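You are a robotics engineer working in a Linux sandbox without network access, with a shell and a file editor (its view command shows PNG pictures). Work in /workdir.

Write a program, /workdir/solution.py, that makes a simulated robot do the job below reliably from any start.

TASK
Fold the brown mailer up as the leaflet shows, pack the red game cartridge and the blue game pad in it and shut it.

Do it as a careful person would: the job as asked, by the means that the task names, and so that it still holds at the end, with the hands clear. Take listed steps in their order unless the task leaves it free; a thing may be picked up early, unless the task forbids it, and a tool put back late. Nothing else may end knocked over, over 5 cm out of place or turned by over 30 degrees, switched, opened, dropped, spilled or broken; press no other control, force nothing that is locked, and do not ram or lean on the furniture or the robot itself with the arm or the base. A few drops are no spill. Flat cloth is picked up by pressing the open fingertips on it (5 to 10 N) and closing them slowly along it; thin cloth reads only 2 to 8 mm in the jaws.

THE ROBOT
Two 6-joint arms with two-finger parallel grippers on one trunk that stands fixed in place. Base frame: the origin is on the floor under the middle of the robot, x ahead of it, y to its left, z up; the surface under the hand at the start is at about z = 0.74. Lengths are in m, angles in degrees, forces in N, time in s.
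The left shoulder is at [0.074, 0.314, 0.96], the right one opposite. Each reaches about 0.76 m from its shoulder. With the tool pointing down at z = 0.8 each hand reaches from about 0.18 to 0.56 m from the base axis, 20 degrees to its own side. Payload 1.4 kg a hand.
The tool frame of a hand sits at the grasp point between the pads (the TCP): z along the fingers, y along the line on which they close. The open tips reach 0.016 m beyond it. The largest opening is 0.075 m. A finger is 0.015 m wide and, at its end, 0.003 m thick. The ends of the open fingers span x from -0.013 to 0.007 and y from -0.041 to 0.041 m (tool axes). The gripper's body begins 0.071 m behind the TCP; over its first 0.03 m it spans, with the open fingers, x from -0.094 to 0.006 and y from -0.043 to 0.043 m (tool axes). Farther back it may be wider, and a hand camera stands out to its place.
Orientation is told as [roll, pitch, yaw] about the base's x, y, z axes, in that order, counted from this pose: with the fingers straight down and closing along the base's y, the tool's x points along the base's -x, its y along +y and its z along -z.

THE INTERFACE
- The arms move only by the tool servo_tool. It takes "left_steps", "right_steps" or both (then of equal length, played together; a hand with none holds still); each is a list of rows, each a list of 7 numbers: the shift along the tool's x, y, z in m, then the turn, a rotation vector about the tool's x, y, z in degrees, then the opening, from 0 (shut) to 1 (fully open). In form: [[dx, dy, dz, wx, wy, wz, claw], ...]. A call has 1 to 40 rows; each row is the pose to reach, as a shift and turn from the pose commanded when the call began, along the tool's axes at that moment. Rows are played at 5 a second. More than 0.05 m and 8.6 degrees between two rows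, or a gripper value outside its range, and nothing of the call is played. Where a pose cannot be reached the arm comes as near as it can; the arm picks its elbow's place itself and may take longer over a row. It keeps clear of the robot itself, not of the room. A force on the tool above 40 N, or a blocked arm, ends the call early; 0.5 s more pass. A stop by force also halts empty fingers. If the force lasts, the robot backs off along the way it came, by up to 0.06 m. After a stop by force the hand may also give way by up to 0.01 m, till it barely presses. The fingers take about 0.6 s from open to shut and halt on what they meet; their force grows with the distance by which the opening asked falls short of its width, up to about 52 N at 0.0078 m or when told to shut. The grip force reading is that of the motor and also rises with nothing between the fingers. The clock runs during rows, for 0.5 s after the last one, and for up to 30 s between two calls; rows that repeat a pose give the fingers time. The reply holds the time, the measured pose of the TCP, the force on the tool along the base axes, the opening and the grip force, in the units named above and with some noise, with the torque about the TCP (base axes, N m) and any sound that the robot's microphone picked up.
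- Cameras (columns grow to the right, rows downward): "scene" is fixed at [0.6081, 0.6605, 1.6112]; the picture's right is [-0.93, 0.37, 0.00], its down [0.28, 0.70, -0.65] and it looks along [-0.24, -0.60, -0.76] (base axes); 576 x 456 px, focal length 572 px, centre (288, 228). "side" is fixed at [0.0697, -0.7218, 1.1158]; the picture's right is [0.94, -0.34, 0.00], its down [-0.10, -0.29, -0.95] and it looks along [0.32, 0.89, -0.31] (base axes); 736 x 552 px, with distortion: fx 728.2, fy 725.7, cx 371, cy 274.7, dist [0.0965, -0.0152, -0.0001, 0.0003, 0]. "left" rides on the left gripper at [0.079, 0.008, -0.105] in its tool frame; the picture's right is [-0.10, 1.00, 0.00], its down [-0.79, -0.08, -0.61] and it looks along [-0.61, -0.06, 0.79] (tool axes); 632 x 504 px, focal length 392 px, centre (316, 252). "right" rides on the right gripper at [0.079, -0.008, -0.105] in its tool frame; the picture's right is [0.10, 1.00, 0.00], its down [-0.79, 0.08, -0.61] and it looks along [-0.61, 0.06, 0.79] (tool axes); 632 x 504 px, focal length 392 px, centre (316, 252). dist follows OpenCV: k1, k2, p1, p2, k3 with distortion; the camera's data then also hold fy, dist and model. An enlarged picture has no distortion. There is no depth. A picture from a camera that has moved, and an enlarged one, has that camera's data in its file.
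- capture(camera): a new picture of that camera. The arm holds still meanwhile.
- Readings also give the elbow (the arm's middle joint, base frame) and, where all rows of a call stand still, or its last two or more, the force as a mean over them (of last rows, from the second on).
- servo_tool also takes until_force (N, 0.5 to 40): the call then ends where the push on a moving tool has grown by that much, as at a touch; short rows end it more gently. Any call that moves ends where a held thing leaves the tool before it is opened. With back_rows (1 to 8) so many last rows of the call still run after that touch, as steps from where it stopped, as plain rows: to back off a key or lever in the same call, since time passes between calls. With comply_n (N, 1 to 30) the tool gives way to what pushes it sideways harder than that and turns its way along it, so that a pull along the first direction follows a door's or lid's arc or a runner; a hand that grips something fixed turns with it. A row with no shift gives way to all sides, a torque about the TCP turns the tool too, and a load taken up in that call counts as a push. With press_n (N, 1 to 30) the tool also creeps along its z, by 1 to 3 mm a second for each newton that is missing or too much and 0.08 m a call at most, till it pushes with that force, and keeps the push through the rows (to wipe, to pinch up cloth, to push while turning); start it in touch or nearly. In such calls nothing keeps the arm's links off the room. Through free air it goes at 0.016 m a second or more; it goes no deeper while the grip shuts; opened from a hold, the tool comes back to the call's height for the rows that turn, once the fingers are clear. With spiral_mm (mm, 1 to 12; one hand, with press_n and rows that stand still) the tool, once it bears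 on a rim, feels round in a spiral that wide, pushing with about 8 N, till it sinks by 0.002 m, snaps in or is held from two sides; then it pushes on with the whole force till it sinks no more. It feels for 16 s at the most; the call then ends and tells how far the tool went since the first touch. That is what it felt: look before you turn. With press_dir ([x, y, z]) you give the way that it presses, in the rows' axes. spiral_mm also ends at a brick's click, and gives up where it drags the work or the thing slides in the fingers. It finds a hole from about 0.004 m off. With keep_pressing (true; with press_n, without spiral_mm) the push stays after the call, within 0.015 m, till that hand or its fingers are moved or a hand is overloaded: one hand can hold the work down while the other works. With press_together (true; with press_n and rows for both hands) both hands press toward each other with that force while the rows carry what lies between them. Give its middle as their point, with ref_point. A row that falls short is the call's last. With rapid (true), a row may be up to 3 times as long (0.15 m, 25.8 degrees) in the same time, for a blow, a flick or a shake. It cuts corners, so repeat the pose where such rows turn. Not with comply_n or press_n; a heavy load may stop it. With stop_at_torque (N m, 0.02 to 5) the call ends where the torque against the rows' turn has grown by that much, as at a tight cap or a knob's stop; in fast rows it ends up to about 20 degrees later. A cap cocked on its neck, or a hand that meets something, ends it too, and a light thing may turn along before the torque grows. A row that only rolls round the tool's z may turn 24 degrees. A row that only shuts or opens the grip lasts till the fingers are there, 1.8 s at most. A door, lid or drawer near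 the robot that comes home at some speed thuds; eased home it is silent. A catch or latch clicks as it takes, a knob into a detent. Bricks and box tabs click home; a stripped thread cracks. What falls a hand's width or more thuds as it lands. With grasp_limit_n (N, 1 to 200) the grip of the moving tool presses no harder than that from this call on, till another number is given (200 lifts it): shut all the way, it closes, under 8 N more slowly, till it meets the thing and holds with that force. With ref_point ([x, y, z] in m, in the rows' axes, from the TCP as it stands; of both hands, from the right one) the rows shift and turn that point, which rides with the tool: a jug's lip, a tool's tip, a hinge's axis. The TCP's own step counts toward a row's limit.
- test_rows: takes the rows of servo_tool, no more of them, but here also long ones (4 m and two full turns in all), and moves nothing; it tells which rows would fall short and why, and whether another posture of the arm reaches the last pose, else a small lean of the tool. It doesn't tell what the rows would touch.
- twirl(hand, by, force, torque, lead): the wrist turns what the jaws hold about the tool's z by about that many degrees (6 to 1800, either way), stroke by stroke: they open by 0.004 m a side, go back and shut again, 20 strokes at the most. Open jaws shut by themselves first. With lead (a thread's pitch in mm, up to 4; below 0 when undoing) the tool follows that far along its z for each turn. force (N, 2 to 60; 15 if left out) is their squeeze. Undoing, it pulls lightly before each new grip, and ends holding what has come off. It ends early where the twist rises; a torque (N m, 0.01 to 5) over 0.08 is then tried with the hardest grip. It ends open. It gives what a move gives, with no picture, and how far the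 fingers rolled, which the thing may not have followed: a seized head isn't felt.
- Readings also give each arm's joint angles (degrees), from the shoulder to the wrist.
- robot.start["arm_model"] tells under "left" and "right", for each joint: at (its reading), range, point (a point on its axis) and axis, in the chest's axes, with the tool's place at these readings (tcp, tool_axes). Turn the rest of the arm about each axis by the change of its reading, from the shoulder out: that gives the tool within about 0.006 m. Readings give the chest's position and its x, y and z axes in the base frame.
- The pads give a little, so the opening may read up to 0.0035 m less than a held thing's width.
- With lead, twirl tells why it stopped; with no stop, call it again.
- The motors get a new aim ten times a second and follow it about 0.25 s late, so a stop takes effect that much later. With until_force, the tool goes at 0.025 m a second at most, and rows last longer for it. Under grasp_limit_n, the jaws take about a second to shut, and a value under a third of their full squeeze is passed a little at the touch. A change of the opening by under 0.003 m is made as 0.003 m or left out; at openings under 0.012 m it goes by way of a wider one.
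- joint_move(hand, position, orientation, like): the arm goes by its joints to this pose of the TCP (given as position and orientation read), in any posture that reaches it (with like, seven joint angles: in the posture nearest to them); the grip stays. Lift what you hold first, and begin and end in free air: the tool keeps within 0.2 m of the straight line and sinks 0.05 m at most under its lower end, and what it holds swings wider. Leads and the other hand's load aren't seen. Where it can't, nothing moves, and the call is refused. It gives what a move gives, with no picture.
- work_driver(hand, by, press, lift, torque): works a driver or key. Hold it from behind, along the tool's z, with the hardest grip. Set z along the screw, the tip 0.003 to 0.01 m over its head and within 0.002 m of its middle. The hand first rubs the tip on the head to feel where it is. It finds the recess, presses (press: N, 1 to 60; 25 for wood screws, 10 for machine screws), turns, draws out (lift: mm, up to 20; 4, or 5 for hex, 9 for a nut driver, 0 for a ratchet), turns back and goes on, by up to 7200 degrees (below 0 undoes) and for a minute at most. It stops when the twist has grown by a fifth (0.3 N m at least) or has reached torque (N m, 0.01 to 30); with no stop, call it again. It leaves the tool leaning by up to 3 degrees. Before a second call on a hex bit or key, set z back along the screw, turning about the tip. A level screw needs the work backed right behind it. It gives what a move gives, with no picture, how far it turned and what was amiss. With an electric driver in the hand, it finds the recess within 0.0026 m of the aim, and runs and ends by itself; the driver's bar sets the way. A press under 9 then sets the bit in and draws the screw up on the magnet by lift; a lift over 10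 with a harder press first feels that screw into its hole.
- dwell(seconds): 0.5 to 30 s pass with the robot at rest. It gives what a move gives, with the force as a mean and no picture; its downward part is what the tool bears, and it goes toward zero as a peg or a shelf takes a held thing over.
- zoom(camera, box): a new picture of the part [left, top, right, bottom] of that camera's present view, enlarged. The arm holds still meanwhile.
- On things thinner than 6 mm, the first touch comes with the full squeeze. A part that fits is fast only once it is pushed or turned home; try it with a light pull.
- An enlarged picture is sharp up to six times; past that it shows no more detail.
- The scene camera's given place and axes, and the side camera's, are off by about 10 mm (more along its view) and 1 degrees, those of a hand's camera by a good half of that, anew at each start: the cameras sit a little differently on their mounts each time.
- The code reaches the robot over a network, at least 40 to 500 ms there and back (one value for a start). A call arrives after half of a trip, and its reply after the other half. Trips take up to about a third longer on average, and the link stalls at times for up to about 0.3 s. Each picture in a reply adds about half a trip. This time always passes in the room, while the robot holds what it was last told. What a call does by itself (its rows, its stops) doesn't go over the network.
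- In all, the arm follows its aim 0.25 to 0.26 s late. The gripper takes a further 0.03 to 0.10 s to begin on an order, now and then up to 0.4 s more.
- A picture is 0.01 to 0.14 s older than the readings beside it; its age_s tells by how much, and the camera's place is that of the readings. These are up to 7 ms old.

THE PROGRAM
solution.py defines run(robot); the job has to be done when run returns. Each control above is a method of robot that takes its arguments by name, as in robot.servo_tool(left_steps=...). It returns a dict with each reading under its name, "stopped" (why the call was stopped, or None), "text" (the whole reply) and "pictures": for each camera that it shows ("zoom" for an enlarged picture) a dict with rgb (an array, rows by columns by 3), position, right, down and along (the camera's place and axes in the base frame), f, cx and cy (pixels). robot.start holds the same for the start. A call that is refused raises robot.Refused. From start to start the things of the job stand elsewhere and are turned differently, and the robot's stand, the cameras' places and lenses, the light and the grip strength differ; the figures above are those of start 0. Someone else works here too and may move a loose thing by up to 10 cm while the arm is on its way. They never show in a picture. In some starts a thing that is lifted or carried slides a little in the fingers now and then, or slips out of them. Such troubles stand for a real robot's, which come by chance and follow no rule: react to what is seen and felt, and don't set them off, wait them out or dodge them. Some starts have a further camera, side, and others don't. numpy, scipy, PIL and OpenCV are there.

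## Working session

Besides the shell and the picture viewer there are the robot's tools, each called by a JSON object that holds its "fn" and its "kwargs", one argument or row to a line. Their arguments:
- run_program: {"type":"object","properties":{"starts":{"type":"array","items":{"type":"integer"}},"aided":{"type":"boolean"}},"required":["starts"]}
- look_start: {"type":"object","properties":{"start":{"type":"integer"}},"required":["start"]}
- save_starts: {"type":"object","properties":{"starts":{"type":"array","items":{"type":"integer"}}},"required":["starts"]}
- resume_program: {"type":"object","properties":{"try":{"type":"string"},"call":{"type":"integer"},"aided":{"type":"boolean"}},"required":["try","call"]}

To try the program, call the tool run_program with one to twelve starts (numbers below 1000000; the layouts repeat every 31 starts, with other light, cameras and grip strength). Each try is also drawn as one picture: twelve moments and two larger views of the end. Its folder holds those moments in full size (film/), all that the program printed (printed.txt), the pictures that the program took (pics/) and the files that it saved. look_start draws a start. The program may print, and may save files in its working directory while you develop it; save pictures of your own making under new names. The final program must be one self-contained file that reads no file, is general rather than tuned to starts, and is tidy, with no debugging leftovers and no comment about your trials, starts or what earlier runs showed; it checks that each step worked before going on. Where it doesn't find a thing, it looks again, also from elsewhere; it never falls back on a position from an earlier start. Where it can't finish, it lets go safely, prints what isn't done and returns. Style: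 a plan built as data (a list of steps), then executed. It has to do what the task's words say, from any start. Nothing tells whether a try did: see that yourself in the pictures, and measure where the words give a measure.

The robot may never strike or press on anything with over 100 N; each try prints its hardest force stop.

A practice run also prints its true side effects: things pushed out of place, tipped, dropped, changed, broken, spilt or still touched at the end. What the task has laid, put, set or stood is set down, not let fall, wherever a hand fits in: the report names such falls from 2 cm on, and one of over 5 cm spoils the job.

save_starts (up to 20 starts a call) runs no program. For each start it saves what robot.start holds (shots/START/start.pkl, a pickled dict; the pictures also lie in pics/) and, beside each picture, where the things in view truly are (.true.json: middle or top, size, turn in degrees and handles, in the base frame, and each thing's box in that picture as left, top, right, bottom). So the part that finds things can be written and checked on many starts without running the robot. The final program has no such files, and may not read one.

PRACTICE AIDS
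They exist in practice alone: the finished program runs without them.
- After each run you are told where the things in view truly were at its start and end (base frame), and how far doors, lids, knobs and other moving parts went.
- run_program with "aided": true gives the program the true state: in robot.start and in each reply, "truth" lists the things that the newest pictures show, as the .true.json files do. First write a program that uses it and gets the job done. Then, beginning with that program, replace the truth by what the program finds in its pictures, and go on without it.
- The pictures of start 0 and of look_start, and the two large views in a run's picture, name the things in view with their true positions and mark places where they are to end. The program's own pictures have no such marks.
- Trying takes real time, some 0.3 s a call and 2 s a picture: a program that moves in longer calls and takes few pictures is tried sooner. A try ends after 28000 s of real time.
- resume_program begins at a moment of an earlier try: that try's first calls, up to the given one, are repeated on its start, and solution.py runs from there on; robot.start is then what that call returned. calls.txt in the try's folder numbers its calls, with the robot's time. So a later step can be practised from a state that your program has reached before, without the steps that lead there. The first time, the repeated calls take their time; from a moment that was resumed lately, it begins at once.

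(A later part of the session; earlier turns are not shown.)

{"fn": "resume_program", "kwargs": {
  "try": "027_start3",
  "call": 76
}}

```text
start 3: the program ran to its end; ended at 208 s after 0 calls; force stops 0; side effects: post box is still touched; post box flap is still touched; picture: runs/028_start3/film.png
truly, at the start (base frame, m): brown mailer middle [0.354, 0.161, 0.741], turned 25.0 degrees; red game cartridge middle [0.491, 0.365, 0.748], turned 108.0 degrees; brown mailer inside top [0.352, 0.164, 0.743], turned 25.0 degrees; blue game pad middle [0.388, -0.234, 0.748], turned -28.0 degrees; brown mailer left front ear middle [0.294, 0.049, 0.741], turned to -0.0 degrees (shut 90.0, open 0.0); brown mailer left inner wall middle [0.194, 0.086, 0.741], turned to -0.0 degrees (shut 90.0, open 0.0); brown mailer left wall top middle [0.223, 0.1, 0.741], turned to -0.0 degrees (shut 90.0, open 0.0); brown mailer left outer wall middle [0.252, 0.113, 0.741], turned to -0.0 degrees (shut 90.0, open 0.0); brown mailer front wall middle [0.387, 0.09, 0.741], turned to 0.0 degrees (shut 90.0, open 0.0); brown mailer back wall middle [0.321, 0.231, 0.741], turned to -0.0 degrees (shut 90.0, open 0.0); brown mailer lid middle [0.289, 0.301, 0.741], turned to -0.0 degrees (shut 90.0, open 0.0); brown mailer left lid wing middle [0.205, 0.262, 0.741], turned to 0.0 degrees (shut 90.0, open 0.0); brown mailer left back ear middle [0.23, 0.187, 0.741], turned to 0.0 degrees (shut 90.0, open 0.0); brown mailer right lid wing middle [0.374, 0.34, 0.741], turned to 0.0 degrees (shut 90.0, open 0.0); brown mailer right back ear middle [0.414, 0.273, 0.741], turned to 0.0 degrees (shut 90.0, open 0.0); brown mailer tuck flap middle [0.259, 0.367, 0.741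], turned to -0.0 degrees (shut 90.0, open 0.0)
truly, at the end (base frame, m): brown mailer middle [0.369, 0.013, 0.741], turned 6.0 degrees; red game cartridge middle [0.491, 0.365, 0.748], turned 108.0 degrees; brown mailer inside top [0.368, 0.017, 0.743], turned 6.0 degrees; blue game pad middle [0.388, -0.234, 0.748], turned -28.0 degrees; brown mailer tuck flap middle [0.367, 0.031, 0.894], turned to 31.5 degrees (shut 90.0, open 0.0); brown mailer front wall middle [0.374, -0.043, 0.769], turned to 74.7 degrees (shut 90.0, open 0.0); brown mailer back wall middle [0.362, 0.076, 0.767], turned to 62.1 degrees (shut 90.0, open 0.0); brown mailer lid middle [0.363, 0.071, 0.836], turned to 51.2 degrees (shut 90.0, open 0.0); brown mailer left front ear middle [0.273, -0.052, 0.768], turned to 0.1 degrees (shut 90.0, open 0.0); brown mailer right front ear middle [0.475, -0.033, 0.768], turned to 0.0 degrees (shut 90.0, open 0.0); brown mailer left outer wall middle [0.257, 0.003, 0.742], turned to 0.1 degrees (shut 90.0, open 0.0); brown mailer right outer wall middle [0.481, 0.024, 0.742], turned to 0.1 degrees (shut 90.0, open 0.0); brown mailer left back ear middle [0.262, 0.065, 0.766], turned to 0.5 degrees (shut 90.0, open 0.0); brown mailer right back ear middle [0.463, 0.085, 0.766], turned to 0.2 degrees (shut 90.0, open 0.0); brown mailer right lid wing middle [0.456, 0.08, 0.836], turned to 0.2 degrees (shut 90.0, open 0.0); brown mailer left lid wing middle [0.27, 0.061, 0.836], turned to 0.5 degrees (shut 90.0, open 0.0)
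truly, parts that move: brown mailer left front ear turns from 90 (shut) to 0 (open) degrees: -0 at the start, -0 to 0.2 on the way, 0.1 at the end; brown mailer left inner wall turns from 90 (shut) to 0 (open) degrees: -0 at the start, -0 to -0 on the way, -0 at the end; brown mailer left wall top turns from 90 (shut) to 0 (open) degrees: -0 at the start, -0 to -0 on the way, -0 at the end; brown mailer left outer wall turns from 90 (shut) to 0 (open) degrees: -0 at the start, -0 to 0.1 on the way, 0.1 at the end; brown mailer front wall turns from 90 (shut) to 0 (open) degrees: 0 at the start, 0 to 126.9 on the way, 74.7 at the end; brown mailer back wall turns from 90 (shut) to 0 (open) degrees: -0 at the start, -0 to 65.8 on the way, 62.1 at the end; brown mailer lid turns from 90 (shut) to 0 (open) degrees: -0 at the start, -0 to 51.7 on the way, 51.2 at the end; brown mailer left lid wing turns from 90 (shut) to 0 (open) degrees: 0 at the start, 0 to 0.5 on the way, 0.5 at the end
time_s: 207.4
left_position: [0.3675, 0.0098, 0.9265]
left_orientation: [-31.1, -1.2, 7.4]
left_contact_force: [0.6, 1.2, 1.2]
left_ft_torque: [0.05, 0.06, -0.03]
left_opening: 0.0749
left_gripper_force: 0.0
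left_joint angles: [30.6, 22.6, 0.0, 96.2, 40.1, 66.7, 42.2]
left_elbow: [0.1639, 0.2381, 1.2038]
right_position: [0.3692, -0.0048, 0.7571]
right_orientation: [24.6, 1.1, 8.8]
right_contact_force: [-0.8, 0.1, 10.0]
right_ft_torque: [0.03, -0.04, 0.02]
right_opening: 0.0
right_gripper_force: 41.1
right_joint angles: [32.6, 49.4, 0.0, 91.2, 29.9, 67.2, 25.9]
right_elbow: [0.2459, -0.181, 1.132]
left joints allow a turn about the tool's z of: [0.0, -70.0]
chest position: [-0.0001, 0.0002, 0.9603]
chest axes: [[1.0, 0.0, 0.0002], [0.0, 1.0, 0.0], [-0.0002, 0.0, 1.0]]
['stopped', 'text', 'time_s', 'left_position', 'left_orientation', 'left_contact_force', 'left_ft_torque', 'left_opening', 'left_gripper_force', 'left_joint angles', 'left_elbow', 'right_position', 'right_orientation', 'right_contact_force', 'right_ft_torque', 'right_opening', 'right_gripper_force', 'right_joint angles', 'right_elbow', "left joints allow a turn about the tool's z of", 'chest position', 'chest axes', 'pictures', 'arm_model']
```

```bash
cd /workdir && ls -la . src dev
```

```text
.:
total 48
drwxr-xr-x  9 agent agent 4096 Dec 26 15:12 .
drwxr-xr-x 22 root  root  4096 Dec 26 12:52 ..
drwxr-xr-x  2 agent agent 4096 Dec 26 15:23 __pycache__
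drwxr-xr-x  2 agent agent 4096 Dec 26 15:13 dev
drwxr-xr-x  2 agent agent 4096 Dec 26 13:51 pics
-rwxr-xr-x  1 agent agent   79 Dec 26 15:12 run.sh
drwxr-xr-x 30 agent agent 4096 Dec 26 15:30 runs
drwxr-xr-x 33 agent agent 4096 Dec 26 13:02 shots
-rw-r--r--  1 agent agent   87 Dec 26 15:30 solution.py
drwxr-xr-x  2 agent agent 4096 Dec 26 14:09 src
drwxr-xr-x  3 agent agent 4096 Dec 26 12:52 start0

dev:
total 156
drwxr-xr-x 2 agent agent 4096 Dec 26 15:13 .
drwxr-xr-x 9 agent agent 4096 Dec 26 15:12 ..
-rwxr-xr-x 1 agent agent  209 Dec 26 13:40 build.sh
-rw-r--r-- 1 agent agent  836 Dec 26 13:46 c1.py
-rw-r--r-- 1 agent agent 1143 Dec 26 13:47 c2.py
-rw-r--r-- 1 agent agent 2163 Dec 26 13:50 c3.py
-rw-r--r-- 1 agent agent 1091 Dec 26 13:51 c4.py
-rw-r--r-- 1 agent agent 1579 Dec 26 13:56 c5.py
-rw-r--r-- 1 agent agent 2644 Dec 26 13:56 c6.py
-rw-r--r-- 1 agent agent 1206 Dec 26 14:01 dbg.py
-rw-r--r-- 1 agent agent  801 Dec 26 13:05 e1.py
-rw-r--r-- 1 agent agent  835 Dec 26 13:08 e2.py
-rw-r--r-- 1 agent agent  527 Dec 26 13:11 e3.py
-rw-r--r-- 1 agent agent  881 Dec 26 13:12 e4.py
-rw-r--r-- 1 agent agent 1285 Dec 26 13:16 e5.py
-rw-r--r-- 1 agent agent 1403 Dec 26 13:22 e6.py
-rw-r--r-- 1 agent agent 1364 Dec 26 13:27 e7.py
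-rw-r--r-- 1 agent agent 1260 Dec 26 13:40 e8.py
-rw-r--r-- 1 agent agent 2171 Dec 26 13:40 kin.py
-rw-r--r-- 1 agent agent 3389 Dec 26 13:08 lib0.py
-rwxr-xr-x 1 agent agent  519 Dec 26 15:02 mk.py
-rw-r--r-- 1 agent agent 3179 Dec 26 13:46 model.py
-rw-r--r-- 1 agent agent  651 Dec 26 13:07 mont.py
-rw-r--r-- 1 agent agent  392 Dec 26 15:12 off.py
-rw-r--r-- 1 agent agent  914 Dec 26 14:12 ov.py
-rw-r--r-- 1 agent agent 1524 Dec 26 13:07 rect.py
-rw-r--r-- 1 agent agent 3133 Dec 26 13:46 vis.py
-rw-r--r-- 1 agent agent  201 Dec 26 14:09 x0.py
-rw-r--r-- 1 agent agent 1104 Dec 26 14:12 x1.py
-rw-r--r-- 1 agent agent 1579 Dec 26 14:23 x2.py
-rw-r--r-- 1 agent agent  310 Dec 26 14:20 x3.py
-rw-r--r-- 1 agent agent 1162 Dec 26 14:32 x4.py
-rw-r--r-- 1 agent agent 2191 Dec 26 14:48 x5.py
-rw-r--r-- 1 agent agent  911 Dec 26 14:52 x6.py
-rw-r--r-- 1 agent agent  646 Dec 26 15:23 x7.py
-rw-r--r-- 1 agent agent 5886 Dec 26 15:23 x7lib.py
-rw-r--r-- 1 agent agent 4632 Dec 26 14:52 xp.py

src:
total 52
drwxr-xr-x 2 agent agent  4096 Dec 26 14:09 .
drwxr-xr-x 9 agent agent  4096 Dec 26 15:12 ..
-rw-r--r-- 1 agent agent  3579 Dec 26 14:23 a_geom.py
-rw-r--r-- 1 agent agent  4230 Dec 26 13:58 b_model.py
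-rw-r--r-- 1 agent agent  3795 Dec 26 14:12 c_see.py
-rw-r--r-- 1 agent agent 11076 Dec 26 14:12 d_belief.py
-rw-r--r-- 1 agent agent  7603 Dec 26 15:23 e_hands.py
-rw-r--r-- 1 agent agent  7920 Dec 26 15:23 f_job.py
```

```bash
cd /workdir && cat src/a_geom.py src/b_model.py src/c_see.py
```

```text
from collections import namedtuple

import cv2
import numpy as np
from scipy.ndimage import map_coordinates
from scipy.spatial.transform import Rotation

# ---------------------------------------------------------------- geometry (mm, degrees)

TABLE = 740.0
HANDS = ("left", "right")
OTHER = {"left": "right", "right": "left"}
SIDE = {"left": 1, "right": -1}


def shift(x=0.0, y=0.0, z=0.0):
    m = np.eye(4)
    m[:3, 3] = x, y, z
    return m


def spin(axis, angle):
    """Turn about the x, y or z axis (0, 1, 2)."""
    m = np.eye(4)
    i, j = (axis + 1) % 3, (axis + 2) % 3
    m[i, i] = m[j, j] = cos(angle)
    m[j, i] = sin(angle)
    m[i, j] = -m[j, i]
    return m


def sin(angle):
    return np.sin(np.radians(angle))


def cos(angle):
    return np.cos(np.radians(angle))


def atan2(y, x):
    return np.degrees(np.arctan2(y, x))


def wrap(angle):
    return (angle + 180) % 360 - 180


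def motion(v):
    """Pose from a shift and a rotation vector."""
    m = shift(*v[:3])
    m[:3, :3] = cv2.Rodrigues(np.radians(np.asarray(v[3:6], float)))[0]
    return m


def twist(m):
    """Shift and rotation vector of a pose."""
    return np.r_[m[:3, 3], Rotation.from_matrix(m[:3, :3]).as_rotvec(degrees=True)]


def inverse(m):
    n = np.eye(4)
    n[:3, :3] = m[:3, :3].T
    n[:3, 3] = -m[:3, 3] @ m[:3, :3]
    return n


def place(m, points):
    return np.asarray(points, float) @ m[:3, :3].T + m[:3, 3]


def between(a, b, part):
    return a @ motion(twist(inverse(a) @ b) * part)


def unit(v):
    return v / (np.linalg.norm(v, axis=-1, keepdims=True) + 1e-12)


def norm(v):
    return np.linalg.norm(v, axis=-1)


# ---------------------------------------------------------------- the arms

LINKS = [((0, 0, 0), 2), ((20, 0, 0), 1), ((0, 0, 264), 1), ((245, 0, 60), 1), ((74, 0, 0), 2), ((0, 0, 0), 0)]
FLANGE = shift(166.3, 0, -44.1) @ spin(1, 90)
JOINT_LOW = np.array([-148, -88, -88, -88, -88, -118])
JOINT_HIGH = np.array([148, 118, 85, 88, 88, 118])
DOWN = spin(1, 180)


def arm_base(hand):
    return shift(60, 300 * SIDE[hand], 960)


def arm_frames(hand, q):
    """Frames of the six joints and of the tool."""
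    frames = [arm_base(hand)]
    for (offset, axis), angle in zip(LINKS, q):
        frames.append(frames[-1] @ shift(*offset) @ spin(axis, angle))
    return frames[1:] + [frames[-1] @ FLANGE]


def joints_for(hand, tool):
    """Joint angles for a tool pose, and the room left to the nearest limit (below 0: out of reach)."""
    wrist = inverse(arm_base(hand)) @ tool @ inverse(FLANGE)
    x, y, z = wrist[:3, 3]
    q1 = atan2(y, x)
    rest = spin(2, -q1) @ wrist
    q5 = atan2(rest[1, 0], np.hypot(rest[0, 0], rest[2, 0]))
    pitch = wrap(atan2(-rest[2, 0], rest[0, 0]) - 90) + 90
    roll = spin(2, -q5) @ spin(1, -pitch) @ rest
    r, h = np.hypot(x, y) - 20 - 74 * cos(pitch), z + 74 * sin(pitch)
    upper, fore, span = 264.0, np.hypot(245, 60), np.hypot(r, h)
    lift, bend = np.degrees(np.arccos(np.clip([(upper ** 2 + span ** 2 - fore ** 2) / (2 * upper * span),
                                               (span ** 2 - upper ** 2 - fore ** 2) / (2 * upper * fore)], -1, 1)))
    q2, q3 = atan2(r, h) - lift, bend - atan2(245, 60)
    q = np.array([q1, q2, q3, pitch - q2 - q3, q5, atan2(roll[2, 1], roll[1, 1])])
    return q, min((q - JOINT_LOW).min(), (JOINT_HIGH - q).min(), upper + fore - span)


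def read_pose(reply, hand):
    m = shift(*np.multiply(reply[hand + "_position"], 1000))
    m[:3, :3] = Rotation.from_euler("xyz", reply[hand + "_orientation"], degrees=True).as_matrix()
    return m @ DOWN
from a_geom import *

# ---------------------------------------------------------------- the mailer
# Mailer frame: origin under the middle of the base, x to the right, y toward the lid, z up.
# A panel is (parent, point on its crease, axis about which it folds in, outline on the flat blank).

CARD = 2.8


def _arc(x, y, radius, start, end):
    return [(x + radius * cos(a), y + radius * sin(a)) for a in np.linspace(start, end, 6)]


def _panels():
    panels = {
        "base": (None, (0, 0), (0, 0), [(-83.3, -49), (83.3, -49), (83.3, 49), (-83.3, 49)]),
        "front": ("base", (0, -49), (-1, 0),
                  [(80, -49), (-80, -49), (-80, -107), *_arc(0, -107, 11, 180, 0), (80, -107)]),
        "back": ("base", (0, 49), (1, 0), [(-80, 49), (80, 49), (80, 107), (-80, 107)]),
        "lid": ("back", (0, 107), (1, 0), [(-72, 107), (72, 107), (72, 201.4), (-72, 201.4)]),
        "flap": ("lid", (0, 201.4), (1, 0),
                 [(-67.5, 201.4), (67.5, 201.4), *_arc(45.5, 231, 22, 0, 90), *_arc(-45.5, 231, 22, 90, 180)])}
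    ear = [(80, 52), (121, 52), (124.5, 56), (124.5, 88.5), (100, 103.5), (80, 105)]
    right_half = {
        "back ear": ("back", 80, ear),
        "front ear": ("front", 80, [(x, -y) for x, y in ear[::-1]]),
        "outer wall": ("base", 83.3, [(83.3, -50), (141.3, -50), (141.3, 50), (83.3, 50)]),
        "wall top": ("outer wall", 141.3, [(141.3, -46), (148, -46), (148, 46), (141.3, 46)]),
        "inner wall": ("wall top", 148, [(148, -46), (202.5, -43), (202.5, -9), (204.6, -9),
                                         (204.6, 9), (202.5, 9), (202.5, 43), (148, 46)]),
        "wing": ("lid", 72, [(72, 109.6), (79.2, 110.4), (90.4, 115.4), (100.5, 123.5), (111.6, 135.6),
                             (120.5, 149.8), (120.5, 177.3), (72, 194.5)])}
    for sign, side in ((1, "right "), (-1, "left ")):
        for name, (parent, crease, outline) in right_half.items():
            panels[side + name] = (parent if parent in panels else side + parent, (sign * crease, 0), (0, -sign),
                                   [(sign * x, y) for x, y in outline[::sign]])
    return panels


PANELS = _panels()
PANEL = {name: i for i, name in enumerate(PANELS)}
CREASES = list(PANELS)[1:]
SLOTS = [[(s * 74.5, -10.5), (s * 74.5, 10.5), (s * 79, 10.5), (s * 79, -10.5)][::s] for s in (1, -1)]


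def panel_frames(angles):
    """For each panel, the pose that takes its place on the flat blank (mid-plane) into the mailer frame."""
    frames = [shift(z=CARD / 2)]
    for (parent, (x, y), axis, _), angle in zip(list(PANELS.values())[1:], angles):
        fold = spin(abs(axis[1]), angle * sum(axis))
        fold[:3, 3] = (x, y, 0) - fold[:3, :3] @ (x, y, 0)
        frames.append(frames[PANEL[parent]] @ fold)
    return np.array(frames)


def _panel_map():
    image = np.full((800, 880), -1, np.int8)
    for name, (*_, outline) in PANELS.items():
        cv2.fillPoly(image, [np.round((np.array(outline) + (220, 120)) * 32).astype(np.int32)], PANEL[name], shift=4)
    return image


PANEL_MAP = _panel_map()


def panel_at(points):
    """Number of the panel at points of the flat blank, or -1."""
    u = np.clip((points[..., 0] + 220.25) * 2, 0, 879).astype(int)
    v = np.clip((points[..., 1] + 120.25) * 2, 0, 799).astype(int)
    return PANEL_MAP[v, u]


def _rims(spacing=4.0):
    """Points along the panels' edges on both faces: panel, point, outward direction and neighbouring panel."""
    rows = []
    for panel, outline in [(PANEL[name], p[3]) for name, p in PANELS.items()] + [(0, slot) for slot in SLOTS]:
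        corners = np.array(outline, float)
        for a, b in zip(corners, np.roll(corners, -1, 0)):
            count = int(round(norm(b - a) / spacing))
            out = unit(b - a)[::-1] * (1, -1)
            for part in (np.arange(count) + 0.5) / max(count, 1):
                point = a + (b - a) * part
                beyond = -1 if outline in SLOTS else panel_at(point + 0.9 * out)
                rows += [(panel, *point, face * CARD / 2, *out, 0, beyond) for face in (1, -1)]
    rows = np.array(rows)
    return rows[:, 0].astype(int), rows[:, 1:4], rows[:, 4:7], rows[:, 7].astype(int)


RIM_PANEL, RIM_POINT, RIM_OUT, RIM_BEYOND = _rims()
from b_model import *

# ---------------------------------------------------------------- seeing


def camera_pose(picture):
    """The camera's pose as the robot tells it."""
    u, _, v = np.linalg.svd(np.array([picture["right"], picture["down"], picture["along"]]).T)
    m = shift(*np.multiply(picture["position"], 1000))
    m[:3, :3] = u @ v
    return m


def pixels(picture, points):
    """Pixel places of points that are given in the camera's frame."""
    depth = np.maximum(points[..., 2:], 1.0)
    return points[..., :2] / depth * picture["f"] + (picture["cx"] - 0.5, picture["cy"] - 0.5)


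def sample(image, where):
    return cv2.remap(image, where.astype(np.float32), None, cv2.INTER_LINEAR, borderMode=cv2.BORDER_REPLICATE)


def ball_mask(picture, camera, balls, margin):
    """The part of a picture that is covered by balls."""
    mask = np.zeros(picture["rgb"].shape[:2], np.uint8)
    points = place(inverse(camera), balls[:, :3])
    for point, radius in zip(points, balls[:, 3]):
        if point[2] > 30 and norm(point[:2]) < 1.3 * point[2] + radius:
            cv2.circle(mask, pixels(picture, point).astype(int).tolist(), int((radius + margin) * picture["f"] / point[2]), 1, -1)
    return mask > 0


# Outline of one finger as its camera sees it, from the middle of its pad: ends, points, way out.
FINGER_EDGES = [((6, 2.85, 14), (6, 7.08, -10), 12, (0, 1, 0)), ((6.1, 8.99, -16), (6.1, 19.01, -40), 12, (0, 1, 0)),
                ((-8, -0.17, 12), (-20.43, 0, -2), 8, (0, -1, 0)), ((-20.43, 0, -2), (-45.61, 1.75, -30), 12, (0, -1, 0)),
                ((6, 0.6, 15.9), (6, 1.8, 15.9), 3, (0, 0, 1))]
CAMERA_MOUNT = {hand: np.array([[-0.0977 * s, -0.7872, -0.6091, 79.4], [0.9952, -0.0772 * s, -0.0598 * s, 7.8 * s],
                                [0, -0.6118, 0.7909, -104.8], [0, 0, 0, 1]]) for hand, s in SIDE.items()}


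def fit_mount(picture, hand, opening):
    """Where the hand's camera really sits on the tool, from the outline of the open fingers."""
    rows = [(np.add(a, (0, opening / 2, 0)) + np.subtract(b, a) * (k + 0.5) / n, unit(np.subtract(b, a)), out)
            for a, b, n, out in FINGER_EDGES for k in range(n)]
    points, along, out = (np.vstack([v, v * (1, -1, 1)]) for v in map(np.array, zip(*rows)))
    bright = cv2.GaussianBlur(np.log(picture["rgb"].max(2) + 25.0).astype(np.float32), (0, 0), 0.8)

    def seen(error, extra=0.0):
        return pixels(picture, place(inverse(CAMERA_MOUNT[hand] @ motion(error)), points + extra))

    error = np.zeros(6)
    normal = unit(seen(error, along) - seen(error))[:, ::-1] * (1, -1)
    normal *= np.sign((normal * (seen(error, out) - seen(error))).sum(1))[:, None]
    slopes = np.array([seen(step) - seen(error) for step in np.eye(6)])
    grid = np.mgrid[-12:12.1:1, -12:12.1:1, -16:16.1:2].reshape(3, -1).T
    tried = seen(error) + np.einsum("gk,knc->gnc", grid, slopes[:3])
    score = np.clip(sample(bright, tried + 2.5 * normal) - sample(bright, tried - 2.5 * normal), -0.3, 0.3).sum(1)
    error[:3] = grid[score.argmax()]
    prior = np.diag(1 / np.array([8, 8, 10, 0.3, 0.3, 0.3]) ** 2)
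    for reach in (7, 5, 3, 2, 2):
        offsets = np.arange(-reach, reach + 0.01, 0.25)
        spots = seen(error)[:, None] + offsets[:, None] * normal[:, None]
        rise = sample(bright, spots + 0.5 * normal[:, None]) - sample(bright, spots - 0.5 * normal[:, None])
        miss = offsets[rise.argmax(1)]
        weight = (rise.max(1) > 0.04) / (1 + (3 * miss / reach) ** 2) ** 2
        jac = np.array([((seen(error + step) - seen(error)) * normal).sum(1) for step in np.eye(6)]).T
        error = error + np.linalg.solve(jac.T * weight @ jac + prior, jac.T * weight @ miss - prior @ error)
    return CAMERA_MOUNT[hand] @ motion(error), np.mean((abs(miss) <= 0.75) & (weight > 0))
```

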